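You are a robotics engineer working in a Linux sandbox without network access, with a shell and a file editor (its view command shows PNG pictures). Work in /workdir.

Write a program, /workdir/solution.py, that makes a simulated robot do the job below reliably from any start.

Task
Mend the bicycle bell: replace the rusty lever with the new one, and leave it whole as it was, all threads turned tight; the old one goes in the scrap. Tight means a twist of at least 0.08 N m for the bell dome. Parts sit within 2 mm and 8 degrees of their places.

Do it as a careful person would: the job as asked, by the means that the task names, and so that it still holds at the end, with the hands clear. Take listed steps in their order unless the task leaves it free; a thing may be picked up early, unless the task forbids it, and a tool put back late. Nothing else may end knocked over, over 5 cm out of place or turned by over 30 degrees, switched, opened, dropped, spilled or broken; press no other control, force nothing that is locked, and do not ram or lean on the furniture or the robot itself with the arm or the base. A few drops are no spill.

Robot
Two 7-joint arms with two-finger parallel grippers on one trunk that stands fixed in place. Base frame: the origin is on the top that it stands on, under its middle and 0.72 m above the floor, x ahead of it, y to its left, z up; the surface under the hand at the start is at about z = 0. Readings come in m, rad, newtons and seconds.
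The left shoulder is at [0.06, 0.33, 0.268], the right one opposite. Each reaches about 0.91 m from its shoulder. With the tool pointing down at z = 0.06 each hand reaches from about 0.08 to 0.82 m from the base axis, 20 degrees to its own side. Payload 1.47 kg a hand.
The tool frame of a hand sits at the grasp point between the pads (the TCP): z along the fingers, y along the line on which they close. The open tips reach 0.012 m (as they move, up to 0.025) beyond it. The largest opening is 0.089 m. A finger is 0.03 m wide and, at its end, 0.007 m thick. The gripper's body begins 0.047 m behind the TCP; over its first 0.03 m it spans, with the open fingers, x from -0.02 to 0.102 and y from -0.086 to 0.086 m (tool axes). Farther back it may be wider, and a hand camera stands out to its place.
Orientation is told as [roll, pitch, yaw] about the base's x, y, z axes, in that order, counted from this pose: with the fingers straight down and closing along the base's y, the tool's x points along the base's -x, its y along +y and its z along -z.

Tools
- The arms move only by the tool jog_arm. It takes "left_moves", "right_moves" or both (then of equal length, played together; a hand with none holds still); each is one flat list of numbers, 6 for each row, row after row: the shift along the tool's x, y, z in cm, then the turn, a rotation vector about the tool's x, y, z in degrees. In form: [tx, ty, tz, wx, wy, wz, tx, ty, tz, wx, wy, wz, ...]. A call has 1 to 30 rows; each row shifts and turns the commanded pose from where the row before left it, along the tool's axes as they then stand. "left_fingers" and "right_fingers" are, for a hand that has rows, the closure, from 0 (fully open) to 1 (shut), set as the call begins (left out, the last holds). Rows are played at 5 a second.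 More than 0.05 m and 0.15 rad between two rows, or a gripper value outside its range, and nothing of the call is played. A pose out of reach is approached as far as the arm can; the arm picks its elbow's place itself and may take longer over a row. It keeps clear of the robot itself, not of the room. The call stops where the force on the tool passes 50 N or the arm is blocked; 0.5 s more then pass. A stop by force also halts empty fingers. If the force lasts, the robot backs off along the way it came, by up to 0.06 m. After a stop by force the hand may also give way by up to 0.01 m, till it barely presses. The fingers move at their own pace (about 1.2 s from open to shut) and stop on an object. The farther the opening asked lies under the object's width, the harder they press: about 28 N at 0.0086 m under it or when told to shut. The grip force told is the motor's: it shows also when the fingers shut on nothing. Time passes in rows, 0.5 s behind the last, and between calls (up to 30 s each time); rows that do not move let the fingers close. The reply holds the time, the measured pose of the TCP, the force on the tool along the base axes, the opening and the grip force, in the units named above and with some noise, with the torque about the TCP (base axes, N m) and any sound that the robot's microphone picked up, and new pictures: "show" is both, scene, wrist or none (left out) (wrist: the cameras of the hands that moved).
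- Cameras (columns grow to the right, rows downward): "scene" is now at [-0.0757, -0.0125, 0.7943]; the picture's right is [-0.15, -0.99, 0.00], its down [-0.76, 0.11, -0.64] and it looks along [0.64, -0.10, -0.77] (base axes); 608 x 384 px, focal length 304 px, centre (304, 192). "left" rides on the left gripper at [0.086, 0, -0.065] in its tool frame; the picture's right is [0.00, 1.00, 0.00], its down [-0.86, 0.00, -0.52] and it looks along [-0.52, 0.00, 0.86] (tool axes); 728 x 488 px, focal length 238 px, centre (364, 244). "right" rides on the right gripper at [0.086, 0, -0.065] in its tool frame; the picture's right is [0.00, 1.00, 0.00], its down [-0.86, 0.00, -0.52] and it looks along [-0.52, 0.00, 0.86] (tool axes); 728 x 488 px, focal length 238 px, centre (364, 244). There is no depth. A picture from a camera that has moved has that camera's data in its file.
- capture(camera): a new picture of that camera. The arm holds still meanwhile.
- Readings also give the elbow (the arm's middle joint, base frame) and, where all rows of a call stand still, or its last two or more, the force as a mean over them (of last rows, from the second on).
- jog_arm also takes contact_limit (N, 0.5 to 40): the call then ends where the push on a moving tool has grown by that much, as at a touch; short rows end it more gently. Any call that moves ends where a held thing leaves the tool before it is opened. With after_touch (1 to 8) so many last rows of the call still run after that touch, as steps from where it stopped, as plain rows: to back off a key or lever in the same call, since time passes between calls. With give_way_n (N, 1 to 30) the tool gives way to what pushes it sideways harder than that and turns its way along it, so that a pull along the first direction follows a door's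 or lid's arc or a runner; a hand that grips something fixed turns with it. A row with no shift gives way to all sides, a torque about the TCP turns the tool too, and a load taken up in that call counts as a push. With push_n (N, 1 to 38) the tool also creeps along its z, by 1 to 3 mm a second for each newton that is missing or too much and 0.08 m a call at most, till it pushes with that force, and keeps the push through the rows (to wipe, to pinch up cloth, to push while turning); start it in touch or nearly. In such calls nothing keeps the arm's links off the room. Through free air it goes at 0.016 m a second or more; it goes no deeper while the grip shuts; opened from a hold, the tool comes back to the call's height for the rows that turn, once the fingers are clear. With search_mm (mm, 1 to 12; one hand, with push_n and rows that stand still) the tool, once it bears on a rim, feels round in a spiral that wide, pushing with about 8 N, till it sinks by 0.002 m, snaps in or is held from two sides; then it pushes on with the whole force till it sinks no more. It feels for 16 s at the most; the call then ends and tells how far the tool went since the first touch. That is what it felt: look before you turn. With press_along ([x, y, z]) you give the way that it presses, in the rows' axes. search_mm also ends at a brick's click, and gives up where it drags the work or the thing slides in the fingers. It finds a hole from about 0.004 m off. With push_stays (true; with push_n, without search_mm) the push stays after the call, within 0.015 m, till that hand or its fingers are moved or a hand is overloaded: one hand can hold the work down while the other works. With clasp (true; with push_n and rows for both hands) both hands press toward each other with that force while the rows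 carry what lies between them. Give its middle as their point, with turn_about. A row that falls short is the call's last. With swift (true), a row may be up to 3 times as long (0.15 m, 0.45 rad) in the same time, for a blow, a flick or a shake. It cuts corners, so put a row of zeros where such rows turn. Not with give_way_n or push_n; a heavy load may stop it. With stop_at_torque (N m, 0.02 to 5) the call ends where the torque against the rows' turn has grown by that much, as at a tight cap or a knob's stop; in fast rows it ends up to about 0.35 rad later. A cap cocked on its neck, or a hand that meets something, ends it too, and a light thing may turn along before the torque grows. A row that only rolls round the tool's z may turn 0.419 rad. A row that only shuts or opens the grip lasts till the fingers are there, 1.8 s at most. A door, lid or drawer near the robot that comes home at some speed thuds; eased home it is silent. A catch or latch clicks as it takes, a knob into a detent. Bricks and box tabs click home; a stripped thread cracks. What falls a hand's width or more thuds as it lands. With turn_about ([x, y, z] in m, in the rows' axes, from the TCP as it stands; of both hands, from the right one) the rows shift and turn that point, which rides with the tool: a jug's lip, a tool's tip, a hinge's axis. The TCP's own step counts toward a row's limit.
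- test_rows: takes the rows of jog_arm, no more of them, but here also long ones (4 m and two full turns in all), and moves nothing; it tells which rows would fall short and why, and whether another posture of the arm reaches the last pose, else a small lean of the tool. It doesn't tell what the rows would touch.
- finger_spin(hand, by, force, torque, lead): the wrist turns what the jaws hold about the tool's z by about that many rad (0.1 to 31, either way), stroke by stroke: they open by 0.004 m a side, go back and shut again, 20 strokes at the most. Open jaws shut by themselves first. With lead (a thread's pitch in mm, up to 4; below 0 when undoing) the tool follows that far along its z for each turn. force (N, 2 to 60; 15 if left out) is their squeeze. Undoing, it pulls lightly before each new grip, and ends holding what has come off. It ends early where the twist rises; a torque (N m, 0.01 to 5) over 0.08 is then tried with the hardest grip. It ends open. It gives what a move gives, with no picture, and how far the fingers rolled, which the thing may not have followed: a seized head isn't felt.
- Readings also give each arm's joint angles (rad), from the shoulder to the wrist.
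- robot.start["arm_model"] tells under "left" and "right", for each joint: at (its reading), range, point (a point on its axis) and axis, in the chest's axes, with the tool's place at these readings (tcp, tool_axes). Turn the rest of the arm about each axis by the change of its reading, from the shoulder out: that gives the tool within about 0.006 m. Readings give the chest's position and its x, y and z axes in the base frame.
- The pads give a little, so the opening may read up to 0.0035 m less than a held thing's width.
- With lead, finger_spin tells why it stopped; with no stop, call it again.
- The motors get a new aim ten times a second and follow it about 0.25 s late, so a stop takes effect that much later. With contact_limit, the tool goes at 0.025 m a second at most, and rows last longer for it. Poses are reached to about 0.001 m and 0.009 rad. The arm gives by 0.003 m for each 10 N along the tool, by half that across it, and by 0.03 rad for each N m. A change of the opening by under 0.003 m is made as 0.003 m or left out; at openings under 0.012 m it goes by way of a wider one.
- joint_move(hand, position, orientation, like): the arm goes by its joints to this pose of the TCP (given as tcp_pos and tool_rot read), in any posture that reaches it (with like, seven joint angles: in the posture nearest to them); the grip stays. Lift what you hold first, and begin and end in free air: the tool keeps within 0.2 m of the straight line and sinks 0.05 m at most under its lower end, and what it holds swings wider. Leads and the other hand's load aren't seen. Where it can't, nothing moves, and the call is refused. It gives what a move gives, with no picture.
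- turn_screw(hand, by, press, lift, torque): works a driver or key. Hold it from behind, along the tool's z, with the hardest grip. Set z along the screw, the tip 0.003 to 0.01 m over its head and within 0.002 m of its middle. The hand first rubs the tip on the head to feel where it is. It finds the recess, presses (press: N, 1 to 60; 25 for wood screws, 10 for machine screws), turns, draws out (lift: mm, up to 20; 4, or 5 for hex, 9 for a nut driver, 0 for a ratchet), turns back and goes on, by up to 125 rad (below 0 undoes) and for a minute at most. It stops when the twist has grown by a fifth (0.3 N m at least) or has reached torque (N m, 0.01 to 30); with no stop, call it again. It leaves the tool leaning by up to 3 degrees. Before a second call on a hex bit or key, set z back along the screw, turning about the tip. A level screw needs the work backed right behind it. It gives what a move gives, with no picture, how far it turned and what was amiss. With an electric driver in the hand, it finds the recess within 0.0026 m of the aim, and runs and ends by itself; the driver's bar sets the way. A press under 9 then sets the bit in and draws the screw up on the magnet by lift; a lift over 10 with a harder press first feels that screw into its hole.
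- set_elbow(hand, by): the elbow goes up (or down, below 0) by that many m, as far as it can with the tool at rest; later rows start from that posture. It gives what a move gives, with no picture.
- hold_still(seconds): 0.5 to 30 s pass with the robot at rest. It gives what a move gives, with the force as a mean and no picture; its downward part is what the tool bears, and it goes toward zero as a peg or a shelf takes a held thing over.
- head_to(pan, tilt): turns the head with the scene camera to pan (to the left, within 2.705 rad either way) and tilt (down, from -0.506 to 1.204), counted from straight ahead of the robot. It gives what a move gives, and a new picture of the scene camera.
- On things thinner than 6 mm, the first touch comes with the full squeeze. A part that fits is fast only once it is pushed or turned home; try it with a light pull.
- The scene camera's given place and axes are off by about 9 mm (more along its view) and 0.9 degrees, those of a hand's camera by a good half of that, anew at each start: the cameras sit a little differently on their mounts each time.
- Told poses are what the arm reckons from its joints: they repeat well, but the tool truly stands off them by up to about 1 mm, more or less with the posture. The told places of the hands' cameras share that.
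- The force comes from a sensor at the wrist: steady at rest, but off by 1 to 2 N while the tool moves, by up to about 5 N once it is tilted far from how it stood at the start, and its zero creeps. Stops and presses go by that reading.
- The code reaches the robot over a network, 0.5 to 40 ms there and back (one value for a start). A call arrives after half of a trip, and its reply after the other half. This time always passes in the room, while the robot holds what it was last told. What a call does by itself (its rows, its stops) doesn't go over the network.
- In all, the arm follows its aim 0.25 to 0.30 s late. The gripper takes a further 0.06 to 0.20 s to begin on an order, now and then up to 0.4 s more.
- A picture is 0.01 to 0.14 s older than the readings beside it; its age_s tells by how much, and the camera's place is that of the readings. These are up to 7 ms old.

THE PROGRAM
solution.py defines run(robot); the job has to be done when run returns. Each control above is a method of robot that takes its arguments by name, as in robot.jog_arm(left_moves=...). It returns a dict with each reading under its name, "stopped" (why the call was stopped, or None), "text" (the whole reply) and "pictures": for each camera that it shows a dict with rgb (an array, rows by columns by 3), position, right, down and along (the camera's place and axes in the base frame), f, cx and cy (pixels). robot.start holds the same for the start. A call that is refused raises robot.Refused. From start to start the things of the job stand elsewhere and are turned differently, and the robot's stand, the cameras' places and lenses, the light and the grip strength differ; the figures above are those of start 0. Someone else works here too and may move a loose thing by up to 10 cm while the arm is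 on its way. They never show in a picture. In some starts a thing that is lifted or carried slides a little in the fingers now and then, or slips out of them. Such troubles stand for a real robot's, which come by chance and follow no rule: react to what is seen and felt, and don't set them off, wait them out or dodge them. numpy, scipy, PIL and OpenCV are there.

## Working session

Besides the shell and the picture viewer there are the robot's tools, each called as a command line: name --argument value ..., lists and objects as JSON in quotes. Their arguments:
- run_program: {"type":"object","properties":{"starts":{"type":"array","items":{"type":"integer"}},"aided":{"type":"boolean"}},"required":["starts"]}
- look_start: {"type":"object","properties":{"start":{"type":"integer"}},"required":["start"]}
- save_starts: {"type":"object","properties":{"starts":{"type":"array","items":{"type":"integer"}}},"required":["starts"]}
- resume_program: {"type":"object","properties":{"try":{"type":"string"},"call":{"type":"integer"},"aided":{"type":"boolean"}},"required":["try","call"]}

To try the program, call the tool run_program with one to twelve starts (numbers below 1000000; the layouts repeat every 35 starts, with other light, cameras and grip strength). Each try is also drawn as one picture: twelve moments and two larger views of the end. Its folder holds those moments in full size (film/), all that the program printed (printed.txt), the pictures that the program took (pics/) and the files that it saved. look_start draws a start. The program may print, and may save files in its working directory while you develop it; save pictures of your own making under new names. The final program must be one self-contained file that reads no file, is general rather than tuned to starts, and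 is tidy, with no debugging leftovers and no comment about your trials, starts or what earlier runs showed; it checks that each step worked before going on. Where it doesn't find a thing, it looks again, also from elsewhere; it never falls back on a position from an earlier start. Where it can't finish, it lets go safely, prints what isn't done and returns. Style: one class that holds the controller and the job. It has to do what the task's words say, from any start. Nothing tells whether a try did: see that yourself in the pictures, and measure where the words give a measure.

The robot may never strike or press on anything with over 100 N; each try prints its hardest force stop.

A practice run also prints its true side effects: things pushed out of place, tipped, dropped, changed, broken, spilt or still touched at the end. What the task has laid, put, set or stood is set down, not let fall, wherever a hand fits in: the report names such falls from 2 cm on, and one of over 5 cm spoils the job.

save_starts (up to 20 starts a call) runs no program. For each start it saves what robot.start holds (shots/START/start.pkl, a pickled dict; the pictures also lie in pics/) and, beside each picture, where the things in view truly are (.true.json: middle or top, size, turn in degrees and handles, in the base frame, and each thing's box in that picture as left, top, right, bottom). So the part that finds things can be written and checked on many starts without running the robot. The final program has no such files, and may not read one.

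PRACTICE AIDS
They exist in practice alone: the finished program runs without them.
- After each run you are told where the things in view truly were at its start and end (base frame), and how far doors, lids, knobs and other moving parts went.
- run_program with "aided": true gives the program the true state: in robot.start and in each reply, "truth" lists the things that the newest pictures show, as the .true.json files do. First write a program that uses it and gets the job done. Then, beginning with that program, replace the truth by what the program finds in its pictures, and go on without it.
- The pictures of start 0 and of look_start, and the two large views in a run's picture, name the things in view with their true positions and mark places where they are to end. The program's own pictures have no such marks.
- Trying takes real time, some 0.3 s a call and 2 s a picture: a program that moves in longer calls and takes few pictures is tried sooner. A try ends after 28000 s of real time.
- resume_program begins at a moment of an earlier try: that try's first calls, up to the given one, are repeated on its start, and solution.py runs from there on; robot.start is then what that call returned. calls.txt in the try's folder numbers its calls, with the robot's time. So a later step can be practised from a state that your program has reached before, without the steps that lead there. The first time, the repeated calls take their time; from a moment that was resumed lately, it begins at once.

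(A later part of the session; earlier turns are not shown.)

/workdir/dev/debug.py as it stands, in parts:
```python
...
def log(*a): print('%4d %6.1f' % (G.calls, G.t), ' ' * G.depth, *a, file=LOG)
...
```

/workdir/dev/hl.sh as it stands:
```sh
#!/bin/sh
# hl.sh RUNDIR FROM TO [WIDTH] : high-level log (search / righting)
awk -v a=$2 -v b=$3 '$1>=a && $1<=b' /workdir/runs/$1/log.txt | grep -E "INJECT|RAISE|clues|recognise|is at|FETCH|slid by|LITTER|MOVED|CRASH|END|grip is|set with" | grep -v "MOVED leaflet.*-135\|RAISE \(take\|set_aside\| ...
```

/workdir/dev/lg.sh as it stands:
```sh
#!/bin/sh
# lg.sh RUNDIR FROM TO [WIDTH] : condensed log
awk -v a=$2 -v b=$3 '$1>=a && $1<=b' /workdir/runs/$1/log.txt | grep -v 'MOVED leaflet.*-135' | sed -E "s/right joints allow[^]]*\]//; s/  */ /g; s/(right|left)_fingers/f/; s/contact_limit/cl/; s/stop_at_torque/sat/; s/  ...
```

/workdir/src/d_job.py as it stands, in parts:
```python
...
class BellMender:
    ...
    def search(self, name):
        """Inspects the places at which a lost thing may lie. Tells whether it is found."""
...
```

```bash
cd /workdir; sh dev/hl.sh 040_start89 100 700 | awk '!s[$0]++' | grep -v "clues" | head -70; sh dev/lg.sh 040_start89 485 560 | head -120
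```

```text
110 RAISE reach_spot the striker slipped out of the fingers
131 recognise [12,13,14,15] 0.00 None
161 recognise [20,21,22,23] 0.78 (320 -98 3 y-113 t83)
161 is at (320 -98 3 y66 t83) tilt 84 mid (308 -91 5 y0 t0) False TRUE [0.312,-0.094,0.005] y66 t84
161 FETCH striker
172 ~ right hand would fall short: row 9,10,11,12,13,14,15,16,17,18,19,20 (row 9: joint 3,5 at its end (1 is at the shoulder); short by 0.008 m and 0.
173 ~ right hand would fall short: row 9,10,11,12,13,14,15,16,17,18,19,20,21 (row 9: joint 3,5 at its end (1 is at the shoulder); short by 0.005 m and
174 ~ right hand would fall short: row 11,12,13,14,15,16,17,18,19 (row 11: joint 3,5 at its end (1 is at the shoulder); short by 0.009 m and 0.122 rad
175 ~ right hand would fall short: row 9,10,11,12,13,14,15,16,17,18,19,20 (row 9: joint 3,5 at its end (1 is at the shoulder); short by 0.007 m and 0.
176 ~ right hand would fall short: row 10,11,12,13,14,15,16,17,18 (row 10: joint 3,5 at its end (1 is at the shoulder); short by 0.004 m and 0.07 rad;
177 ~ right hand would fall short: row 9,10,11,12,13,14,15,16,17,18,19,20,21 (row 9: joint 3,5 at its end (1 is at the shoulder); short by 0.004 m and
178 ~ right hand would fall short: row 9,10,11,12,13,14,15,16,17,18,19,20,21 (row 9: joint 3,5 at its end (1 is at the shoulder); short by 0.005 m and
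179 ~ right hand would fall short: row 11,12,13,14,15,16,17,18,19 (row 11: joint 3,5 at its end (1 is at the shoulder); short by 0.008 m and 0.122 rad
180 ~ right hand would fall short: row 9,10,11,12,13,14,15,16,17,18,19,20 (row 9: joint 3,5 at its end (1 is at the shoulder); short by 0.006 m and 0.
181 ~ right hand would fall short: row 10,11,12,13,14,15,16,17 (row 10: joint 3,5 at its end (1 is at the shoulder); short by 0.007 m and 0.122 rad; a
182 ~ right hand would fall short: row 9,10,11,12,13,14,15,16,17,18,19,20,21 (row 9: joint 3,5 at its end (1 is at the shoulder); short by 0.004 m and
183 ~ right hand would fall short: row 10,11,12,13,14,15,16,17 (row 10: joint 3,5 at its end (1 is at the shoulder); short by 0.007 m and 0.122 rad; a
184 ~ right hand would fall short: row 9,10,11,12,13,14,15,16,17,18,19,20,21 (row 9: joint 3,5 at its end (1 is at the shoulder); short by 0.003 m and
185 ~ right hand would fall short: row 9,10,11,12,13,14,15,16,17,18,19,20,21 (row 9: joint 3,5 at its end (1 is at the shoulder); short by 0.004 m and
186 ~ right hand would fall short: row 11,12,13,14,15,16,17,18,19 (row 11: joint 3,5 at its end (1 is at the shoulder); short by 0.007 m and 0.105 rad
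187 ~ right hand would fall short: row 9,10,11,12,13,14,15,16,17,18,19,20 (row 9: joint 3,5 at its end (1 is at the shoulder); short by 0.005 m and 0.
188 ~ right hand would fall short: row 11,12,13,14,15,16,17,18,19 (row 11: joint 3,5 at its end (1 is at the shoulder); short by 0.008 m and 0.105 rad
189 ~ right hand would fall short: row 9,10,11,12,13,14,15,16,17,18,19,20 (row 9: joint 3,5 at its end (1 is at the shoulder); short by 0.006 m and 0.
190 ~ right hand would fall short: row 9,10,11,12,13,14,15,16,17,18,19,20,21 (row 9: joint 3,5 at its end (1 is at the shoulder); short by 0.005 m and
191 ~ right hand would fall short: row 9,10,11,12,13,14,15,16,17,18,19,20,21,22 (row 9: joint 3,5 at its end (1 is at the shoulder); short by 0.006 m 
192 ~ right hand would fall short: row 9,10,11,12,13,14,15,16,17,18,19,20,21 (row 9: joint 3,5 at its end (1 is at the shoulder); short by 0.003 m and
193 ~ right hand would fall short: row 10,11,12,13,14,15,16,17,18 (row 10: joint 3,5 at its end (1 is at the shoulder); short by 0.003 m and 0.07 rad;
194 ~ right hand would fall short: row 9,10,11,12,13,14,15,16,17,18,19,20 (row 9: joint 3,5 at its end (1 is at the shoulder); short by 0.004 m and 0.
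195 ~ right hand would fall short: row 9,10,11,12,13,14,15,16,17,18,19,20,21,22 (row 9: joint 3,5 at its end (1 is at the shoulder); short by 0.006 m 
196 ~ right hand would fall short: row 11,12,13,14,15,16,17,18,19,20 (row 11: joint 3,5 at its end (1 is at the shoulder); short by 0.005 m and 0.07 r
197 ~ right hand would fall short: row 9,10,11,12,13,14,15,16,17,18,19,20 (row 9: joint 3,5 at its end (1 is at the shoulder); short by 0.009 m and 0.
198 ~ right hand would fall short: row 9,10,11,12,13,14,15,16,17,18,19,20,21,22 (row 9: joint 3,5 at its end (1 is at the shoulder); short by 0.004 m 
199 ~ right hand would fall short: row 10,11,12,13,14,15,16,17,18 (row 10: joint 3,5 at its end (1 is at the shoulder); short by 0.003 m and 0.07 rad;
200 ~ right hand would fall short: row 9,10,11,12,13,14,15,16,17,18,19,20,21 (row 9: joint 3,5 at its end (1 is at the shoulder); short by 0.003 m and
201 ~ right hand would fall short: row 9,10,11,12,13,14,15,16,17,18,19,20,21,22 (row 9: joint 3,5 at its end (1 is at the shoulder); short by 0.003 m 
202 ~ right hand would fall short: row 9,10,11,12,13,14,15,16,17,18,19,20,21,22 (row 9: joint 3,5 at its end (1 is at the shoulder); short by 0.007 m 
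203 ~ right hand would fall short: row 9,10,11,12,13,14,15,16,17,18,19,20,21,22 (row 9: joint 3,5 at its end (1 is at the shoulder); short by 0.006 m 
204 ~ right hand would fall short: row 9,10,11,12,13,14,15,16,17,18,19,20,21,22 (row 9: joint 3,5 at its end (1 is at the shoulder); short by 0.003 m 
205 ~ right hand would fall short: row 9,10,11,12,13,14,15,16 (row 9: joint 3,5 at its end (1 is at the shoulder); short by 0.002 m and 0.07 rad; anot
206 ~ right hand would fall short: row 9,10,11,12,13,14,15,16,17,18,19,20,21 (row 9: joint 3,5 at its end (1 is at the shoulder); short by 0.002 m and
207 ~ right hand would fall short: row 9,10,11,12,13,14,15,16,17,18,19,20 (row 9: joint 3,5 at its end (1 is at the shoulder); short by 0.032 m and 0.
208 ~ right hand would fall short: row 8,9,10,11,12,13,14,15,16,17,18,19 (row 8: joint 3,5 at its end (1 is at the shoulder); short by 0.007 m and 0.0
209 ~ right hand would fall short: row 10,11,12,13,14,15,16,17 (row 10: joint 3,5 at its end (1 is at the shoulder); short by 0.005 m and 0.122 rad; a
210 ~ right hand would fall short: row 9,10,11,12,13,14,15,16,17,18,19,20,21 (row 9: joint 3,5 at its end (1 is at the shoulder); short by 0.002 m and
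211 ~ right hand would fall short: row 9,10,11,12,13,14,15,16,17,18,19,20,21,22 (row 9: joint 3,5 at its end (1 is at the shoulder); short by 0.006 m 
212 ~ right hand would fall short: row 11,12,13,14,15,16,17,18,19,20 (row 11: joint 3,5 at its end (1 is at the shoulder); short by 0.005 m and 0.052 
213 ~ right hand would fall short: row 8,9,10,11,12,13,14,15,16,17,18,19 (row 8: joint 3,5 at its end (1 is at the shoulder); short by 0.003 m and 0.0
214 ~ right hand would fall short: row 8,9,10,11,12,13,14,15,16,17,18 (row 8: joint 3,5 at its end (1 is at the shoulder); short by 0.014 m and 0.14 r
215 ~ right hand would fall short: row 9,10,11,12,13,14,15 (row 9: joint 3,5 at its end (1 is at the shoulder); short by 0.008 m and 0.14 rad; another
216 ~ right hand would fall short: row 9,10,11,12,13,14,15,16,17,18,19,20,21,22 (row 9: joint 3,5 at its end (1 is at the shoulder); short by 0.002 m 
217 ~ right hand would fall short: row 9,10,11,12,13,14,15,16,17,18,19,20,21,22 (row 9: joint 3,5 at its end (1 is at the shoulder); short by 0.007 m 
218 ~ right hand would fall short: row 8,9,10,11,12,13,14,15,16,17,18,19 (row 8: joint 3,5 at its end (1 is at the shoulder); short by 0.008 m and 0.0
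219 ~ right hand would fall short: row 9,10,11,12,13,14,15,16 (row 9: joint 3,5 at its end (1 is at the shoulder); short by 0.001 m and 0.07 rad; anot
220 ~ right hand would fall short: row 9,10,11,12,13,14,15,16,17,18,19,20,21,22 (row 9: joint 3,5 at its end (1 is at the shoulder); short by 0.001 m 
221 ~ right hand would fall short: row 9,10,11,12,13,14,15,16 (row 9: joint 3,5 at its end (1 is at the shoulder); short by 0.002 m and 0.07 rad; anot
222 ~ right hand would fall short: row 9,10,11,12,13,14,15,16,17,18,19,20,21,22 (row 9: joint 3,5 at its end (1 is at the shoulder); short by 0.001 m 
223 ~ right hand would fall short: row 11,12,13,14,15,16,17,18,19 (row 11: joint 3,5 at its end (1 is at the shoulder); short by 0.007 m and 0.105 rad
224 ~ right hand would fall short: row 9,10,11,12,13,14,15,16,17,18,19,20 (row 9: joint 3,5 at its end (1 is at the shoulder); short by 0.005 m and 0.
225 ~ right hand would fall short: row 10,11,12,13,14,15,16,17 (row 10: joint 3,5 at its end (1 is at the shoulder); short by 0.004 m and 0.105 rad; a
226 ~ right hand would fall short: row 9,10,11,12,13,14,15,16,17,18,19,20,21 (row 9: joint 3,5 at its end (1 is at the shoulder); short by 0.001 m and
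227 ~ right hand would fall short: row 9,10,11,12,13,14,15,16,17,18,19,20,21,22 (row 9: joint 3,5 at its end (1 is at the shoulder); short by 0.003 m 
228 ~ right hand would fall short: row 10,11,12,13,14,15,16,17 (row 10: joint 3,5 at its end (1 is at the shoulder); short by 0.005 m and 0.105 rad; a
229 ~ right hand would fall short: row 9,10,11,12,13,14,15,16,17,18,19,20,21 (row 9: joint 3,5 at its end (1 is at the shoulder); short by 0.002 m and
230 ~ right hand would fall short: row 8,9,10,11,12,13,14,15,16,17,18,19,20 (row 8: joint 3,5 at its end (1 is at the shoulder); short by 0.01 m and 0
231 ~ right hand would fall short: row 8,9,10,11,12,13,14,15,16,17,18,19 (row 8: joint 3,5 at its end (1 is at the shoulder); short by 0.006 m and 0.0
232 ~ right hand would fall short: row 8,9,10,11,12,13,14,15,16,17,18 (row 8: joint 3,5 at its end (1 is at the shoulder); short by 0.009 m and 0.105 
233 ~ right hand would fall short: row 9,10,11,12,13,14,15,16 (row 9: joint 3,5 at its end (1 is at the shoulder); short by 0.001 m and 0.07 rad; anot
234 ~ right hand would fall short: row 9,10,11,12,13,14,15,16,17,18,19,20,21,22 (row 9: joint 3,5 at its end (1 is at the shoulder); short by 0.001 m 
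235 ~ right hand would fall short: row 8,9,10,11,12,13,14,15,16,17,18 (row 8: joint 3,5 at its end (1 is at the shoulder); short by 0.015 m and 0.14 r
236 ~ right hand would fall short: row 9,10,11,12,13,14,15 (row 9: joint 3,5 at its end (1 is at the shoulder); short by 0.002 m and 0.122 rad; anothe
 485 400.2 look v39
 485 400.2 fit new lever v39 share 0.93 (345.6 -88.6 -0.3 y98.5 t0.0) moved [-0.1 0.1 0.0 0.0 0.0 -0.1] TRUE [0.337, -0.081, 0.007] y-151.0 t0
 485 400.2 fit new lever v39 share 0.92 (345.6 -88.6 -0.3 y98.5 t0.0) moved [-0.1 0.1 0.0 0.0 0.0 -0.1] TRUE [0.337, -0.081, 0.007] y-151.0 t0
 485 400.2 -> confirm True
 485 400.2 USE right
 486 401.2 . l 1 (169.8 565.4 450.4 y-115.0 t0.1) F [0.2 0.1 0.1] Tz -0.01 w88.8 
 487 402.0 . l joint 0 (169.7 565.4 450.4 y-115.0 t0.0) F [0.3 0.2 0.1] Tz -0.01 w88.8 
 488 404.6 . r 10 (339.8 -58.8 360.1 y98.6 t0.3) F [0. 0.5 0.] Tz 0.0 w17.9 
 489 409.2 . r joint 0 (519.6 -87.0 360.2 y72.7 t0.1) F [0. 0.2 0.] Tz 0.0 w17.9 
 489 409.2 INSTALL new lever
 489 409.2 TAKE new lever
 489 409.2 PICK new lever
 491 411.6 . r 9 {f: 0.8} (341.0 -59.5 331.5 y98.8 t0.1) F [0.3 0.4 0.3] Tz 0.0 w17.9 
 492 414.0 . r 9 {f: 0.8} (341.5 -59.1 74.1 y98.7 t0.2) F [0.7 0.1 0.] Tz 0.0 w17.9 
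 492 414.0 CONFIRM new lever
 493 414.0 look v40
 493 414.0 fit new lever v40 share 0.95 (345.4 -88.5 -0.3 y98.6 t0.0) moved [0.2 0.2 0.0 0.0 0.0 0.1] TRUE [0.337, -0.081, 0.007] y-151.0 t0
 493 414.0 fit new lever v40 share 0.96 (345.4 -88.5 -0.3 y98.6 t0.0) moved [0.2 0.2 0.0 0.0 0.0 0.1] TRUE [0.337, -0.081, 0.007] y-151.0 t0
 493 414.0 -> confirm True
 493 414.0 CLOSE_ON new lever
 494 415.0 . r 1 {f: 0.8} (341.2 -58.2 59.0 y98.7 t0.3) F [0.3 0. 0.2] Tz 0.0 w17.9 
 495 416.8 . r 6 {cl: 4} (340.3 -58.9 29.6 y98.1 t0.2) F [0. 0.4 0.2] Tz 0.01 w17.9 
 496 418.1 . r 1 {f: 1.0} (340.2 -58.9 29.5 y98.1 t0.2) F [0.2 0.5 0.2] Tz 0.0 w7.2 
 497 419.3 . r 3 (340.1 -59.6 74.9 y98.2 t0.1) F [0.3 0.1 0.] Tz 0.0 w6.8 TRUE [0.336, -0.081, 0.052] y-152.0 t0
 497 419.3 -> pick True
 498 419.3 look v41
 498 419.3 MEASURE_LOAD
 498 419.3 HAS_SLID
 498 419.3 fit new lever v41 share 0.80 (344.5 -88.9 44.4 y98.3 t0.8) moved [0.3 -0.2 -0.7 0.0 -0.8 -0.5] TRUE [0.336, -0.081, 0.052] y-152.0 t0
 498 419.3 fit new lever v41 share 0.76 (344.5 -88.7 44.1 y98.2 t1.1) moved [0.6 -0.2 3.0 0.0 -1.0 -0.5] TRUE [0.336, -0.081, 0.052] y-152.0 t0
 498 419.3 fit new lever v41 share 0.50 (344.0 -89.4 42.0 y96.1 t8.2) moved [-1.0 0.4 2.6 0.5 -1.2 -2.6] TRUE [0.336, -0.081, 0.052] y-152.0 t0
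 498 419.3 fit new lever v41 share 0.80 (344.5 -88.9 44.3 y98.3 t0.8) moved [1.5 -0.2 -2.4 -0.1 -7.8 -0.5] TRUE [0.336, -0.081, 0.052] y-152.0 t0
 498 419.3 fit new lever v41 share 0.48 (343.9 -89.1 41.5 y96.0 t8.9) moved [-1.1 0.4 7.5 0.4 6.1 -2.8] TRUE [0.336, -0.081, 0.052] y-152.0 t0
 498 419.3 fit new lever v41 share 0.31 (344.6 -89.9 48.5 y98.6 t6.6) moved [0.9 -0.2 -1.5 -0.3 -8.4 -0.1] TRUE [0.336, -0.081, 0.052] y-152.0 t0
 498 419.3 fit new lever v41 share 0.24 (344.6 -89.2 38.2 y98.5 t7.5) moved [-1.6 -0.3 11.2 -0.2 16.5 -0.2] TRUE [0.336, -0.081, 0.052] y-152.0 t0
 498 419.3 fit new lever v41 share 0.21 (344.6 -89.9 53.5 y99.1 t24.2) moved [0.0 -0.2 0.5 -0.2 0.2 0.2] TRUE [0.336, -0.081, 0.052] y-152.0 t0
 498 419.3 -> has_slid False
 498 419.3 fit new lever v41 share 0.80 (344.5 -89.3 45.0 y98.3 t0.2) moved [-0.1 -0.2 -0.1 -0.0 -0.1 -0.4] TRUE [0.336, -0.081, 0.052] y-152.0 t0
 498 419.3 fit new lever v41 share 0.59 (344.4 -90.1 45.3 y97.4 t0.8) moved [2.2 0.1 0.2 0.0 -0.8 -1.3] TRUE [0.336, -0.081, 0.052] y-152.0 t0
 498 419.3 fit new lever v41 share 0.26 (344.5 -86.9 45.1 y99.5 t0.2) moved [-0.7 -0.5 -0.0 -0.0 0.2 0.8] TRUE [0.336, -0.081, 0.052] y-152.0 t0
 498 419.3 held vs grip [-0.1 -0.2 -0.2 -0.2 -0.1 0.1]
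 500 423.9 . r 13 (431.8 -73.3 130.8 y171.0 t0.3) F [0.2 0.2 0.2] Tz 0.0 w6.8 TRUE [0.451, -0.083, 0.107] y-79.0 t1
 501 427.1 . r 13 (530.4 -115.7 130.3 y-110.3 t0.2) F [0.3 0. -0.2] Tz 0.0 w6.8 TRUE [0.544, -0.098, 0.106] y0.0 t3
 502 427.1 look v42
 502 427.1 MEASURE_LOAD
 502 427.1 HAS_SLID
 502 427.1 fit new lever v42 share 0.84 (540.6 -88.2 97.6 y-110.3 t3.3) moved [0.8 0.2 -2.9 0.5 -3.3 -0.2] TRUE [0.544, -0.098, 0.106] y0.0 t3
 502 427.1 fit new lever v42 share 0.73 (541.2 -87.1 99.1 y-110.2 t1.7) moved [-0.5 0.3 2.6 0.3 -1.7 -0.0] TRUE [0.544, -0.098, 0.106] y0.0 t3
 502 427.1 fit new lever v42 share 0.69 (541.5 -86.2 100.3 y-110.3 t0.8) moved [-2.0 0.3 5.7 0.1 6.2 -0.1] TRUE [0.544, -0.098, 0.106] y0.0 t3
 502 427.1 fit new lever v42 share 0.83 (540.6 -88.3 97.5 y-110.2 t3.3) moved [2.2 0.2 -4.4 0.5 -10.3 -0.1] TRUE [0.544, -0.098, 0.106] y0.0 t3
 502 427.1 fit new lever v42 share 0.62 (541.6 -86.6 99.4 y-111.0 t2.8) moved [-1.7 0.5 10.2 0.2 12.2 -0.8] TRUE [0.544, -0.098, 0.106] y0.0 t3
 502 427.1 fit new lever v42 share 0.31 (540.9 -87.5 102.6 y-110.5 t7.2) moved [1.9 0.2 -2.5 0.2 -7.8 -0.4] TRUE [0.544, -0.098, 0.106] y0.0 t3
 502 427.1 fit new lever v42 share 0.35 (539.8 -90.4 90.6 y-110.3 t14.7) moved [0.1 0.1 7.2 0.1 9.3 -0.1] TRUE [0.544, -0.098, 0.106] y0.0 t3
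 502 427.1 fit new lever v42 share 0.27 (541.5 -87.2 107.3 y-110.5 t21.4) moved [0.8 0.6 -0.9 -0.1 -2.7 -0.4] TRUE [0.544, -0.098, 0.106] y0.0 t3
 502 427.1 -> has_slid False
 502 427.1 fit new lever v42 share 0.72 (541.6 -86.0 100.6 y-110.2 t0.4) moved [-1.6 0.3 0.1 0.0 -0.4 -0.1] TRUE [0.544, -0.098, 0.106] y0.0 t3
 502 427.1 fit new lever v42 share 0.72 (541.6 -86.0 100.6 y-110.3 t0.4) moved [1.3 0.4 0.1 0.0 -0.5 -0.2] TRUE [0.544, -0.098, 0.106] y0.0 t3
 502 427.1 fit new lever v42 share 0.26 (539.7 -89.6 100.4 y-109.9 t0.2) moved [-0.6 -0.2 -0.0 0.0 0.2 0.2] TRUE [0.544, -0.098, 0.106] y0.0 t3
 502 427.1 held vs grip [-1.7 0.2 -0.1 -0.2 -0.6 -0.0]
 502 427.1 fit base v42 share 0.95 (550.3 -69.8 -0.3 y0.0 t0.0) moved [-0.1 0.5 0.0 0.0 0.0 -0.0] 
 502 427.1 SLIP_ON new lever
 503 430.0 . r 5 (529.9 -117.2 107.8 y-109.8 t0.5) F [0.4 0.2 0.2] Tz 0.0 w6.8 TRUE [0.543, -0.099, 0.083] y0.0 t2
 504 431.2 . r 14 {cl: 1.5} (529.8 -116.9 105.9 y-109.9 t0.6) F [0.3 0.4 0.4] Tz 0.0 w6.8 STOP 4  TRUE [0.543, -0.099, 0.081] y0.0 t2
 505 435.0 . r 16 {push_n: 4, give_way_n: 1} (531.1 -115.7 98.4 y-109.8 t0.9) F [-0.8 -0.2 4.1] Tz 0.02 w6.8 TRUE [0.545, -0.098, 0.074] y0.0 t2
 506 435.0 look v43
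 506 435.0 HAS_SLID
 506 435.0 fit new lever v43 share 0.80 (542.3 -84.9 70.2 y-109.5 t1.7) moved [-0.6 -0.1 1.0 -0.3 1.4 0.4] TRUE [0.545, -0.098, 0.074] y0.0 t2
 506 435.0 fit new lever v43 share 0.69 (542.5 -85.3 68.3 y-110.2 t2.8) moved [-0.2 0.1 3.1 -0.0 2.5 -0.4] TRUE [0.545, -0.098, 0.074] y0.0 t2
 506 435.0 fit new lever v43 share 0.00 (541.9 -86.6 63.3 y-109.8 t6.6) moved [-0.0 0.0 0.0 -0.0 0.0 -0.0] TRUE [0.545, -0.098, 0.074] y0.0 t2
 506 435.0 fit new lever v43 share 0.78 (542.3 -85.0 70.1 y-109.4 t1.8) moved [0.4 -0.1 -1.0 -0.3 -5.6 0.4] TRUE [0.545, -0.098, 0.074] y0.0 t2
 506 435.0 fit new lever v43 share 0.00 (541.2 -88.4 58.2 y-109.9 t14.6) moved [-0.0 0.0 0.0 -0.0 -0.0 -0.0] TRUE [0.545, -0.098, 0.074] y0.0 t2
 506 435.0 fit new lever v43 share 0.28 (542.9 -84.2 73.5 y-110.1 t15.3) moved [-0.1 0.2 -1.3 -0.0 -0.1 -0.3] TRUE [0.545, -0.098, 0.074] y0.0 t2
 506 435.0 fit new lever v43 share 0.00 (540.3 -91.0 51.9 y-109.9 t23.6) moved [0.0 -0.0 0.0 0.0 0.0 0.0] TRUE [0.545, -0.098, 0.074] y0.0 t2
 506 435.0 fit new lever v43 share 0.34 (541.7 -85.2 78.9 y-109.4 t23.2) moved [-0.1 -0.5 1.2 0.1 -1.1 0.3] TRUE [0.545, -0.098, 0.074] y0.0 t2
 506 435.0 -> has_slid False
 507 438.3 . r 10 {push_n: 4, give_way_n: 1} (531.1 -115.7 98.3 y-109.8 t0.9) F [-0.7 0. 3.7] Tz 0.02 w6.8 TRUE [0.545, -0.098, 0.074] y0.0 t2
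 508 438.3 look v44
 508 438.3 HAS_SLID
 508 438.3 fit new lever v44 share 0.79 (542.4 -85.0 70.0 y-109.5 t1.7) moved [-0.5 -0.1 0.9 -0.4 1.2 0.3] TRUE [0.545, -0.098, 0.074] y0.0 t2
 508 438.3 fit new lever v44 share 0.38 (542.0 -86.5 63.1 y-110.3 t3.3) moved [1.2 0.1 -1.9 0.1 -3.6 -0.4] TRUE [0.545, -0.098, 0.074] y0.0 t2
 508 438.3 fit new lever v44 share 0.38 (541.1 -88.3 62.3 y-109.8 t11.9) moved [1.7 -0.1 -1.1 -0.0 -5.3 0.1] TRUE [0.545, -0.098, 0.074] y0.0 t2
 508 438.3 fit new lever v44 share 0.79 (542.3 -85.0 69.9 y-109.5 t1.7) moved [0.4 -0.1 -1.0 -0.4 -5.7 0.3] TRUE [0.545, -0.098, 0.074] y0.0 t2
 508 438.3 fit new lever v44 share 0.00 (541.2 -88.4 58.1 y-109.9 t14.6) moved [-0.0 0.0 0.0 -0.0 -0.0 -0.0] TRUE [0.545, -0.098, 0.074] y0.0 t2
 508 438.3 fit new lever v44 share 0.27 (542.8 -84.3 73.3 y-110.2 t15.2) moved [0.0 0.2 -1.4 -0.1 -0.2 -0.4] TRUE [0.545, -0.098, 0.074] y0.0 t2
 508 438.3 fit new lever v44 share 0.00 (540.3 -91.0 51.8 y-109.9 t23.6) moved [-0.0 0.0 0.0 0.0 0.0 0.0] TRUE [0.545, -0.098, 0.074] y0.0 t2
 508 438.3 fit new lever v44 share 0.30 (541.7 -85.2 78.7 y-109.5 t23.6) moved [-0.0 -0.6 1.1 -0.0 -0.7 0.2] TRUE [0.545, -0.098, 0.074] y0.0 t2
 508 438.3 -> has_slid False
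 509 441.6 . r 10 {push_n: 4, give_way_n: 1} (531.0 -115.6 98.2 y-109.9 t0.9) F [-0.2 -0.4 3.9] Tz 0.0 w6.8 TRUE [0.544, -0.098, 0.074] y0.0 t2
 510 441.6 look v45
 510 441.6 HAS_SLID
 510 441.6 fit new lever v45 share 0.79 (542.3 -84.8 70.1 y-109.6 t1.9) moved [-0.6 -0.1 1.1 -0.3 1.5 0.3] TRUE [0.544, -0.098, 0.074] y0.0 t2
 510 441.6 fit new lever v45 share 0.77 (542.3 -85.2 69.1 y-110.1 t0.6) moved [-0.2 0.0 4.2 -0.0 0.2 -0.2] TRUE [0.544, -0.098, 0.074] y0.0 t2
 510 441.6 fit new lever v45 share 0.56 (540.5 -88.7 61.0 y-109.9 t14.3) moved [2.3 -0.5 -2.4 -0.1 -7.6 0.1] TRUE [0.544, -0.098, 0.074] y0.0 t2
 510 441.6 fit new lever v45 share 0.78 (542.3 -84.8 70.1 y-109.6 t2.0) moved [0.3 -0.1 -0.8 -0.4 -5.3 0.3] TRUE [0.544, -0.098, 0.074] y0.0 t2
 510 441.6 fit new lever v45 share 0.00 (541.2 -88.3 58.0 y-110.0 t14.6) moved [-0.0 -0.0 0.0 -0.0 0.0 -0.0] TRUE [0.544, -0.098, 0.074] y0.0 t2
 510 441.6 fit new lever v45 share 0.29 (542.7 -84.4 73.4 y-110.3 t13.8) moved [0.1 0.1 -1.1 -0.2 -1.5 -0.4] TRUE [0.544, -0.098, 0.074] y0.0 t2
 510 441.6 fit new lever v45 share 0.00 (540.3 -91.0 51.7 y-110.0 t23.6) moved [-0.0 0.0 0.0 -0.0 0.0 0.0] TRUE [0.544, -0.098, 0.074] y0.0 t2
 510 441.6 fit new lever v45 share 0.38 (542.2 -85.6 79.0 y-109.7 t19.8) moved [0.1 0.1 1.5 0.2 -4.6 0.1] TRUE [0.544, -0.098, 0.074] y0.0 t2
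 510 441.6 -> has_slid False
 511 444.9 . r 10 {push_n: 4, give_way_n: 1} (530.9 -115.6 98.1 y-109.9 t0.9) F [-0.2 -0.4 3.8] Tz 0.0 w6.8 TRUE [0.544, -0.097, 0.074] y0.0 t2
 512 444.9 look v46
 512 444.9 HAS_SLID
 512 444.9 fit new lever v46 share 0.79 (542.2 -84.9 69.9 y-109.7 t1.9) moved [-0.5 -0.1 1.1 -0.4 1.5 0.3] TRUE [0.544, -0.097, 0.074] y0.0 t2
 512 444.9 fit new lever v46 share 0.74 (542.2 -85.2 69.2 y-109.9 t1.0) moved [-0.2 -0.0 4.4 -0.2 0.6 0.0] TRUE [0.544, -0.097, 0.074] y0.0 t2
 512 444.9 fit new lever v46 share 0.00 (541.8 -86.5 63.0 y-110.0 t6.6) moved [0.0 0.0 -0.0 -0.0 0.0 -0.0] TRUE [0.544, -0.097, 0.074] y0.0 t2
 512 444.9 fit new lever v46 share 0.78 (542.2 -85.0 69.8 y-109.6 t1.9) moved [0.5 -0.1 -1.0 -0.4 -5.5 0.3] TRUE [0.544, -0.097, 0.074] y0.0 t2
 512 444.9 fit new lever v46 share 0.00 (541.1 -88.3 57.9 y-110.0 t14.6) moved [-0.0 0.0 0.0 -0.0 0.0 -0.0] TRUE [0.544, -0.097, 0.074] y0.0 t2
 512 444.9 fit new lever v46 share 0.25 (542.6 -83.9 74.0 y-110.1 t14.1) moved [-0.5 -0.1 -0.5 -0.2 -1.2 -0.3] TRUE [0.544, -0.097, 0.074] y0.0 t2
 512 444.9 fit new lever v46 share 0.00 (540.2 -91.0 51.6 y-110.0 t23.6) moved [-0.0 0.0 -0.0 -0.0 0.0 0.0] TRUE [0.544, -0.097, 0.074] y0.0 t2
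 512 444.9 fit new lever v46 share 0.39 (542.0 -85.4 79.1 y-109.9 t20.0) moved [-0.1 -0.1 1.7 0.2 -4.4 -0.1] TRUE [0.544, -0.097, 0.074] y0.0 t2
 512 444.9 -> has_slid False
 512 444.9 RAISE slip_on the new lever does not go onto its pin
 512 444.9 RAISE install the new lever does not go onto its pin
 512 444.9 RECOVER new lever
 513 447.6 . r 7 {cl: 10} (530.5 -115.4 131.0 y-109.9 t0.9) F [0.3 0.3 -0.1] Tz 0.0 w6.8 TRUE [0.544, -0.097, 0.107] y0.0 t2
 513 447.6 LAY_DOWN
 513 447.6 REACH_SPOT
 515 450.6 . r 12 (331.0 -103.2 64.5 y-92.5 t0.9) F [0.1 0.1 0.4] Tz 0.0 w6.8 TRUE [0.338, -0.082, 0.04] y18.0 t2
 516 450.6 look v47
 516 450.6 HAS_SLID
```

```bash
cd /workdir; sh dev/lg.sh 040_start89 150 485 | grep -v " ~ \| fit " | cut -c1-150 | head -150
```

```text
 151 224.1 . r 8 {f: 0.0} (307.3 -90.6 79.5 y134.4 t0.0) F [0.5 0.4 -0.1] Tz 0.01 w88.8 
 152 226.3 . r 8 {f: 0.0} (306.8 -90.4 79.6 y178.9 t0.0) F [0.4 -0.1 -0.2] Tz 0.0 w88.8 
 153 226.3 look v21
 155 228.5 . r 8 {f: 0.0} (306.6 -90.0 80.3 y-136.0 t0.0) F [0.2 0. -0.4] Tz 0.0 w88.8 
 156 230.7 . r 8 {f: 0.0} (307.1 -90.8 79.5 y-91.0 t0.2) F [0.3 0.4 -0.2] Tz 0.01 w88.8 
 157 230.7 look v22
 159 233.0 . r 8 {f: 0.0} (307.4 -91.0 79.4 y-45.6 t0.1) F [0.6 -0.1 -0.2] Tz 0.01 w88.8 
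 160 235.2 . r 8 {f: 0.0} (306.6 -90.4 80.0 y-1.1 t0.4) F [0.3 0.2 0.] Tz 0.0 w88.8 
 161 235.2 look v23
 161 235.2 recognise [20, 21, 22, 23] 0.78 (320.6 -98.1 3.6 y-113.7 t83.6)
 161 235.2 is at (320.6 -98.1 3.6 y66.3 t83.6) tilt 84 mid (308.8 -91.9 5.0 y0.0 t0.0) False TRUE [0.312, -0.094, 0.005] y66.0 t84
 161 235.2 -> inspect True
 161 235.2 SET_ASIDE striker
 161 235.2 TAKE striker
 161 235.2 FETCH striker
 161 235.2 PICK striker
 163 247.3 . r 13 {f: 0.38} (295.1 -85.5 79.9 y-68.5 t15.3) F [0.1 0. 0.1] Tz 0.01 w54.9 
 164 250.4 . r 13 {f: 0.38} (283.0 -80.7 80.2 y-141.5 t31.2) F [-0.2 1.5 0.8] Tz -0.09 w54.9 
 165 253.4 . r 12 {f: 0.38} (272.8 -77.5 58.0 y155.9 t45.1) F [1.3 0.6 1.] Tz -0.12 w54.9 
 166 254.7 . r set_e 0 {by: 0.3} (272.9 -77.4 58.5 y156.0 t45.0) F [1.2 0.6 1.] Tz -0.11 w54.9 
 166 254.7 CONFIRM striker
 167 254.7 look v24
 167 254.7 -> confirm True
 167 254.7 CLOSE_ON striker
 168 255.7 . r 1 {f: 0.38} (281.5 -79.9 48.4 y156.5 t45.0) F [1. 1.1 0.8] Tz -0.15 w54.9 
 169 257.6 . r 7 {cl: 4} (302.0 -89.4 27.4 y156.1 t45.0) F [1.3 1.2 1.2] Tz -0.16 w54.9 
 170 259.0 . r 1 {f: 0.62} (302.1 -89.7 27.6 y156.1 t45.0) F [1.6 0.5 2.4] Tz -0.18 w43.9 
 171 260.1 . r 3 (272.6 -76.6 59.9 y156.1 t44.9) F [1.8 0.4 0.7] Tz -0.11 w43.9 TRUE [0.282, -0.081, 0.037] y66.0 t84
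 171 260.1 -> pick True
 171 260.1 LAY_DOWN
 171 260.1 REACH_SPOT
 389 287.1 . r 12 (274.2 -106.4 62.4 y-154.5 t19.4) F [-0.3 0.6 0.3] Tz -0.03 w43.9 TRUE [0.274, -0.107, 0.037] y116.0 t59
 390 290.9 . r 12 (272.4 -139.1 62.5 y-100.6 t8.0) F [0.8 0.4 -0.4] Tz -0.01 w43.9 TRUE [0.27, -0.151, 0.039] y170.0 t31
 391 292.1 . r set_e 0 {by: 0.3} (272.6 -139.0 62.8 y-100.6 t7.9) F [0.7 0.3 -0.5] Tz -0.01 w43.9 TRUE [0.27, -0.151, 0.039] y169.0 t31
 392 294.9 . r 11 (268.7 -162.5 63.0 y-55.8 t31.3) F [1.4 0.1 -0.3] Tz -0.1 w43.9 TRUE [0.28, -0.18, 0.046] y-146.0 t7
 393 295.7 . r set_e 0 {by: 0.3} (268.7 -162.5 63.0 y-55.3 t31.3) F [1.6 0.3 -0.2] Tz -0.11 w43.9 TRUE [0.28, -0.18, 0.046] y-145.0 t7
 394 295.7 look v25
 394 295.7 HAS_SLID
 394 295.7 -> has_slid False
 395 298.1 . r 6 {cl: 4} (268.3 -164.4 32.5 y-55.8 t31.3) F [1.3 0. -0.5] Tz -0.08 w43.9 TRUE [0.28, -0.182, 0.016] y-146.0 t7
 396 300.1 . r 11 {cl: 2} (269.0 -163.1 27.9 y-55.8 t31.3) F [1.4 0.3 -0.1] Tz -0.1 w43.9 STOP 7  TRUE [0.28, -0.18, 0.011] y-146.0 t7
 396 300.1 LET_GO
 397 300.1 MOVED striker [0.28, -0.18, 0.011] -146.0 7 -> [0.28, -0.179, 0.009] -146.0 0
 397 301.0 . r 1 {f: 0.38} (269.0 -163.1 27.9 y-55.8 t31.3) F [1.7 0.5 -0.7] Tz -0.13 w54.9 
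 398 302.0 . r 2 (268.7 -163.2 38.4 y-55.8 t31.3) F [1.2 0.4 -0.3] Tz -0.1 w54.9 
 399 303.1 . r 3 (269.5 -163.5 88.3 y-55.9 t31.2) F [1.5 -0.1 -0.6] Tz -0.09 w54.9 
 399 303.1 CONFIRM striker
 400 303.1 look v26
 400 303.1 -> confirm True
 400 303.1 PICK striker
 402 306.6 . r 10 {f: 0.76} (277.1 -169.3 88.3 y-100.9 t15.3) F [0.9 0.1 -0.9] Tz -0.03 w22.0 
 403 307.7 . r set_e 0 {by: 0.3} (276.7 -169.1 88.8 y-100.7 t15.4) F [1. 0.1 -0.6] Tz -0.04 w22.0 
 404 310.3 . r 10 {f: 0.76} (283.9 -176.6 80.9 y-146.5 t0.3) F [0.4 0.6 0.] Tz 0.0 w22.0 
 405 311.2 . r set_e 0 {by: 0.3} (284.3 -176.6 81.1 y-146.5 t0.3) F [0.3 -0.2 0.1] Tz 0.0 w22.0 
 405 311.2 CONFIRM striker
 406 311.2 look v27
 406 311.2 -> confirm True
 406 311.2 CLOSE_ON striker
 407 312.2 . r 1 {f: 0.76} (284.9 -176.0 66.1 y-145.7 t0.2) F [0.1 -0.2 -0.2] Tz 0.0 w22.0 
 408 314.0 . r 6 {cl: 4} (284.8 -175.9 37.1 y-145.8 t0.4) F [0.6 0. -0.1] Tz 0.0 w22.0 
 409 315.1 . r 1 {f: 0.99} (284.7 -175.9 37.0 y-145.8 t0.4) F [0.5 0.2 -0.4] Tz 0.0 w11.2 
 410 316.3 . r 3 (284.2 -176.0 82.1 y-145.8 t0.4) F [0.4 0.4 -0.5] Tz 0.0 w11.2 TRUE [0.279, -0.179, 0.054] y-146.0 t0
 410 316.3 -> pick True
 410 316.3 LAY_DOWN
 410 316.3 REACH_SPOT
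 412 318.9 . r 10 (426.4 -121.4 71.7 y165.1 t0.3) F [0.4 0.3 -0.3] Tz 0.0 w11.2 TRUE [0.42, -0.12, 0.044] y165.0 t1
 413 320.1 . r set_e 0 {by: 0.3} (426.7 -121.4 72.0 y165.1 t0.1) F [0.5 -0.2 -0.1] Tz 0.0 w11.2 TRUE [0.421, -0.12, 0.044] y165.0 t1
 414 320.1 look v28
 414 320.1 HAS_SLID
 414 320.1 -> has_slid False
 415 322.9 . r 7 {cl: 4} (426.0 -121.9 41.3 y165.2 t0.3) F [0.2 0.1 -0.1] Tz 0.0 w11.2 TRUE [0.42, -0.12, 0.014] y165.0 t1
 416 325.0 . r 11 {cl: 2} (425.7 -121.6 36.9 y164.6 t0.3) F [0.5 0.2 0.5] Tz 0.0 w11.2 STOP 8  TRUE [0.42, -0.12, 0.009] y165.0 t0
 416 325.0 LET_GO
 417 325.9 . r 1 {f: 0.76} (425.7 -121.6 36.8 y164.6 t0.3) F [0.4 0.4 0.2] Tz 0.0 w22.0 
 418 327.1 . r 3 (425.9 -121.9 47.1 y164.6 t0.4) F [0.3 0.4 -0.1] Tz 0.0 w22.0 
 419 328.3 . r 3 (426.0 -122.3 97.0 y164.7 t0.4) F [0.5 0.2 -0.3] Tz 0.0 w22.0 
 419 328.3 CONFIRM striker
 420 328.3 look v29
 420 328.3 -> confirm True
 420 328.3 SET_ASIDE gear
 420 328.3 TAKE gear
 420 328.3 REACH_SEAT gear
 424 330.8 . r 8 {f: 0.66} (566.5 -73.3 156.1 y164.3 t5.7) F [0.3 0.4 0.5] Tz 0.0 w30.8 
 425 331.6 . r set_e 0 {by: 0.3} (566.8 -73.6 156.6 y164.3 t5.8) F [0.1 0.3 0.] Tz 0.0 w30.8 
 425 331.6 CONFIRM gear
 426 331.6 look v30
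 426 331.6 -> confirm True
 426 331.6 CLOSE_ON gear
 427 332.7 . r 2 {f: 0.66} (564.0 -73.4 126.8 y163.8 t5.9) F [0.8 0.4 0.3] Tz 0.0 w30.8 
 428 334.7 . r 7 {cl: 4} (566.5 -73.9 96.9 y163.8 t5.8) F [0.3 0.5 0.1] Tz -0.01 w30.8 
 429 336.1 . r 1 {f: 0.89} (566.7 -73.4 96.7 y163.8 t6.3) F [0.5 0.4 -0.1] Tz -0.01 w18.9 
 430 338.0 . r 7 {cl: 10} (567.3 -73.1 132.3 y163.8 t6.3) F [0.4 0.6 -0.1] Tz -0.01 w18.9 TRUE [0.565, -0.073, 0.107] y2.0 t0
 430 338.0 LAY_DOWN
 430 338.0 REACH_SPOT
 432 340.8 . r 11 (400.0 -21.3 65.6 y179.5 t5.6) F [0.2 0.3 0.3] Tz 0.0 w18.9 TRUE [0.398, -0.021, 0.041] y18.0 t1
 433 341.9 . r set_e 0 {by: 0.3} (400.3 -21.1 66.1 y179.5 t5.6) F [0.4 0.5 0.1] Tz -0.01 w18.9 TRUE [0.398, -0.021, 0.041] y18.0 t1
 434 341.9 look v31
 434 341.9 HAS_SLID
 434 341.9 -> has_slid False
 435 344.6 . r 7 {cl: 4} (400.8 -20.1 35.6 y179.4 t6.0) F [0.3 0.6 0.4] Tz -0.01 w18.9 TRUE [0.399, -0.02, 0.011] y18.0 t0
 436 346.6 . r 11 {cl: 2} (401.0 -19.5 30.6 y179.4 t6.0) F [0.2 0.1 0.5] Tz 0.0 w18.9 STOP 8  TRUE [0.399, -0.02, 0.006] y18.0 t0
 436 346.6 LET_GO
 437 347.8 . r 1 {f: 0.66} (401.0 -19.6 30.6 y179.4 t6.1) F [0.2 0.3 0.3] Tz 0.0 w30.4 
 438 348.9 . r 3 (400.7 -20.0 40.9 y179.4 t6.1) F [0.2 0.8 0.2] Tz -0.01 w30.4 
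 439 350.1 . r 3 (401.1 -19.1 90.9 y179.4 t6.2) F [0.1 0.5 0.2] Tz -0.01 w30.4 
 439 350.1 CONFIRM gear
 440 350.1 look v32
 440 350.1 -> confirm True
 440 350.1 SCRAP rusty lever
 440 350.1 TAKE rusty lever
 440 350.1 REACH_SEAT rusty lever
 445 353.3 . r 11 {f: 0.8} (464.8 -57.9 155.9 y127.6 t3.5) F [0.8 0.4 -0.4] Tz 0.0 w18.5 
 446 354.1 . r set_e 0 {by: 0.3} (464.9 -58.0 155.3 y127.8 t3.5) F [0.2 0.2 0.2] Tz 0.0 w18.5 
 447 356.7 . r 10 {f: 0.8} (531.3 -115.7 155.1 y69.8 t0.1) F [0.2 0.5 -0.3] Tz 0.0 w18.5 
 448 357.6 . r set_e 0 {by: 0.3} (531.1 -115.5 155.2 y69.9 t0.1) F [0.1 0.6 -0.1] Tz 0.0 w18.5 
 448 357.6 CONFIRM rusty lever
 449 357.6 look v33
 449 357.6 -> confirm True
 449 357.6 CLOSE_ON rusty lever
 450 358.7 . r 2 {f: 0.8} (530.7 -115.9 125.3 y69.8 t0.0) F [0.2 0.2 0.5] Tz 0.0 w18.5 
 451 360.4 . r 6 {cl: 4} (531.2 -115.3 95.3 y69.9 t0.1) F [0.2 0.3 -0.3] Tz 0.01 w18.5 
 452 361.8 . r 1 {f: 1.0} (531.2 -115.4 95.3 y70.4 t0.1) F [0.4 -0.1 0.] Tz 0.01 w6.8 
 453 363.8 . r 7 {cl: 10} (531.3 -114.9 130.7 y70.4 t0.1) F [0.3 0.3 -0.2] Tz 0.0 w6.8 TRUE [0.544, -0.097, 0.108] y0.0 t0
 453 363.8 REACH_TRAY
 455 365.8 . r 7 (550.9 -208.2 93.7 y60.6 t0.3) F [0.1 0.4 0.] Tz 0.0 w6.8 TRUE [0.567, -0.193, 0.071] y-9.0 t0
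 456 366.9 . r set_e 0 {by: 0.3} (550.9 -207.2 93.7 y60.7 t0.3) F [0.3 0.9 -0.1] Tz 0.0 w6.8 TRUE [0.567, -0.192, 0.071] y-9.0 t0
 456 366.9 CONFIRM tray
 457 366.9 look v34
 457 366.9 -> confirm True
 458 370.1 . r 11 {cl: 4} (553.9 -207.1 39.7 y61.1 t0.1) F [0.3 0.3 0.3] Tz 0.0 w6.8 TRUE [0.57, -0.191, 0.018] y-9.0 t0
 459 372.4 . r 13 {cl: 2} (554.1 -205.8 33.4 y61.1 t0.2) F [0.5 0.3 0.6] Tz 0.01 w6.8 STOP 9  TRUE [0.57, -0.19, 0.011] y-9.0 t0
 460 373.2 . r 1 (553.9 -205.8 34.4 y61.1 t0.2) F [0.5 0.3 -0.3] Tz 0.0 w6.8 TRUE [0.57, -0.19, 0.012] y-9.0 t0
 460 373.2 LET_GO
 461 374.4 . r 1 {f: 0.8} (553.9 -205.8 34.4 y61.1 t0.2) F [0.5 0.2 0.] Tz 0.0 w17.9 
 462 375.5 . r 3 (554.0 -205.8 44.4 y61.1 t0.2) F [0.3 0.6 0.1] Tz 0.0 w17.9 
 463 376.7 . r 3 (554.1 -206.2 95.2 y61.1 t0.2) F [0.5 0.4 0.1] Tz 0.0 w17.9 
 463 376.7 CONFIRM rusty lever
 464 376.7 look v35
 464 376.7 -> confirm True
 464 376.7 INSTALL new lever
 464 376.7 TAKE new lever
 464 376.7 PICK new lever
 466 378.5 . r 5 {f: 0.8} (468.6 -190.5 74.4 y75.7 t0.2) F [0.3 0.4 0.] Tz 0.0 w17.9 
 467 379.6 . r set_e 0 {by: 0.3} (468.7 -190.3 74.6 y75.7 t0.2) F [-0.1 0. 0.3] Tz 0.0 w17.9 
 467 379.6 CONFIRM new lever
 468 379.6 look v36
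 468 379.6 -> confirm True
 468 379.6 CLOSE_ON new lever
 469 380.8 . r 1 {f: 0.8} (468.2 -190.2 58.8 y75.7 t0.2) F [0.2 0.4 0.4] Tz 0.0 w17.9 
 470 382.6 . r 6 {cl: 4} (469.2 -190.0 29.0 y75.7 t0.2) F [0.3 0.3 0.5] Tz 0.0 w17.9 
```

```bash
cd /workdir; cat > dev/t_pitch.py <<'EOF'
import re,glob,collections,numpy as np
out=collections.defaultdict(list)
for f in sorted(glob.glob('/workdir/runs/0[34][0569]_start*/log.txt')):
    L=open(f).read().split('\n'); run=f.split('/')[3]
    for i,l in enumerate(L):
        if l.strip().endswith('MEASURE_LOAD') and 'HAS_SLID' in L[i+1]:
            j=i+2; best=None
            while ' fit ' in L[j]:
                m=re.search(r'fit (.*) v\d+ share ([\d.]+) \((.*?) t([\d.]+)\) moved \[(.*?)\].*t(\d+)',L[j])
                if m and (best is None or float(m[2])>best[1]+.1): best=(m[1],float(m[2]),float(m[4]),int(m[6]),m[5])
                j+=1
            k=j
            while ' fit ' not in L[k] and k<j+4: k+=1
            sh=[float(re.search(r'share ([\d.]+)',x)[1]) for x in L[k:k+3] if ' fit ' in x]
            if best: out[best[0]].append((best[2],best[3],best[1],max(sh) if sh else 0,run,l.split()[0]))
for n,v in out.items():
    print(n,len(v))
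    d=collections.defaultdict(list)
    for x in v: d[x[1]].append(x)
    for t in sorted(d):
        a=np.array([x[:4] for x in d[t]]); print('  true',t,'n',len(a),'est',np.round(np.percentile(a[:,0],[0,50,90,100]),1),'share gain',np.round(np.percentile(a[:,2]-a[:,3],[0,50,90,100]),2), [x[4:] for x in d[t]] if len(a)<4 else '')
EOF
python3 dev/t_pitch.py
```

```text
new lever 95
  true 0 n 88 est [0.  0.7 1.9 2.9] share gain [-0.12 -0.01  0.02  0.11] 
  true 1 n 6 est [0.1 0.5 2.  2.5] share gain [-0.1   0.    0.02  0.02] 
  true 3 n 1 est [3.3 3.3 3.3 3.3] share gain [0.12 0.12 0.12 0.12] [('040_start89', '502')]
gear 91
  true 0 n 81 est [0.  0.9 2.1 5.3] share gain [-0.17 -0.02  0.02  0.07] 
  true 1 n 8 est [0.  0.4 2.1 2.3] share gain [-0.05  0.    0.04  0.07] 
  true 179 n 1 est [2.7 2.7 2.7 2.7] share gain [-0.09 -0.09 -0.09 -0.09] [('040_start70', '190')]
  true 180 n 1 est [6.3 6.3 6.3 6.3] share gain [-0.1 -0.1 -0.1 -0.1] [('040_start70', '187')]
striker 99
  true 0 n 73 est [0.  0.3 0.8 3.2] share gain [-0.06  0.    0.    0.02] 
  true 1 n 17 est [0.1 0.5 1.3 1.6] share gain [-0.03  0.    0.    0.  ] 
  true 2 n 2 est [0.8 1.8 2.7 2.9] share gain [-0.09 -0.06 -0.05 -0.04] [('039_start57', '262'), ('040_start90', '221')]
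  true 3 n 1 est [2.6 2.6 2.6 2.6] share gain [0. 0. 0. 0.] [('039_start63', '199')]
  true 4 n 3 est [3.1 3.8 4.1 4.2] share gain [-0.01  0.75  0.8   0.81] [('035_start49', '307'), ('035_start49', '333'), ('040_start70', '286')]
  true 6 n 1 est [5.9 5.9 5.9 5.9] share gain [0.84 0.84 0.84 0.84] [('035_start49', '281')]
  true 9 n 1 est [8.5 8.5 8.5 8.5] share gain [0.91 0.91 0.91 0.91] [('035_start55', '221')]
  true 17 n 1 est [10.1 10.1 10.1 10.1] share gain [-0.01 -0.01 -0.01 -0.01] [('039_start63', '202')]
dome 95
  true 0 n 59 est [0.1 0.5 1.  1.5] share gain [-0.04  0.02  0.05  0.09] 
  true 1 n 34 est [0.7 1.3 1.7 2.3] share gain [-0.02  0.    0.03  0.05] 
  true 2 n 2 est [2.4 4.4 6.1 6.5] share gain [-0.03 -0.01  0.01  0.01] [('036_start41', '285'), ('039_start57', '299')]
```

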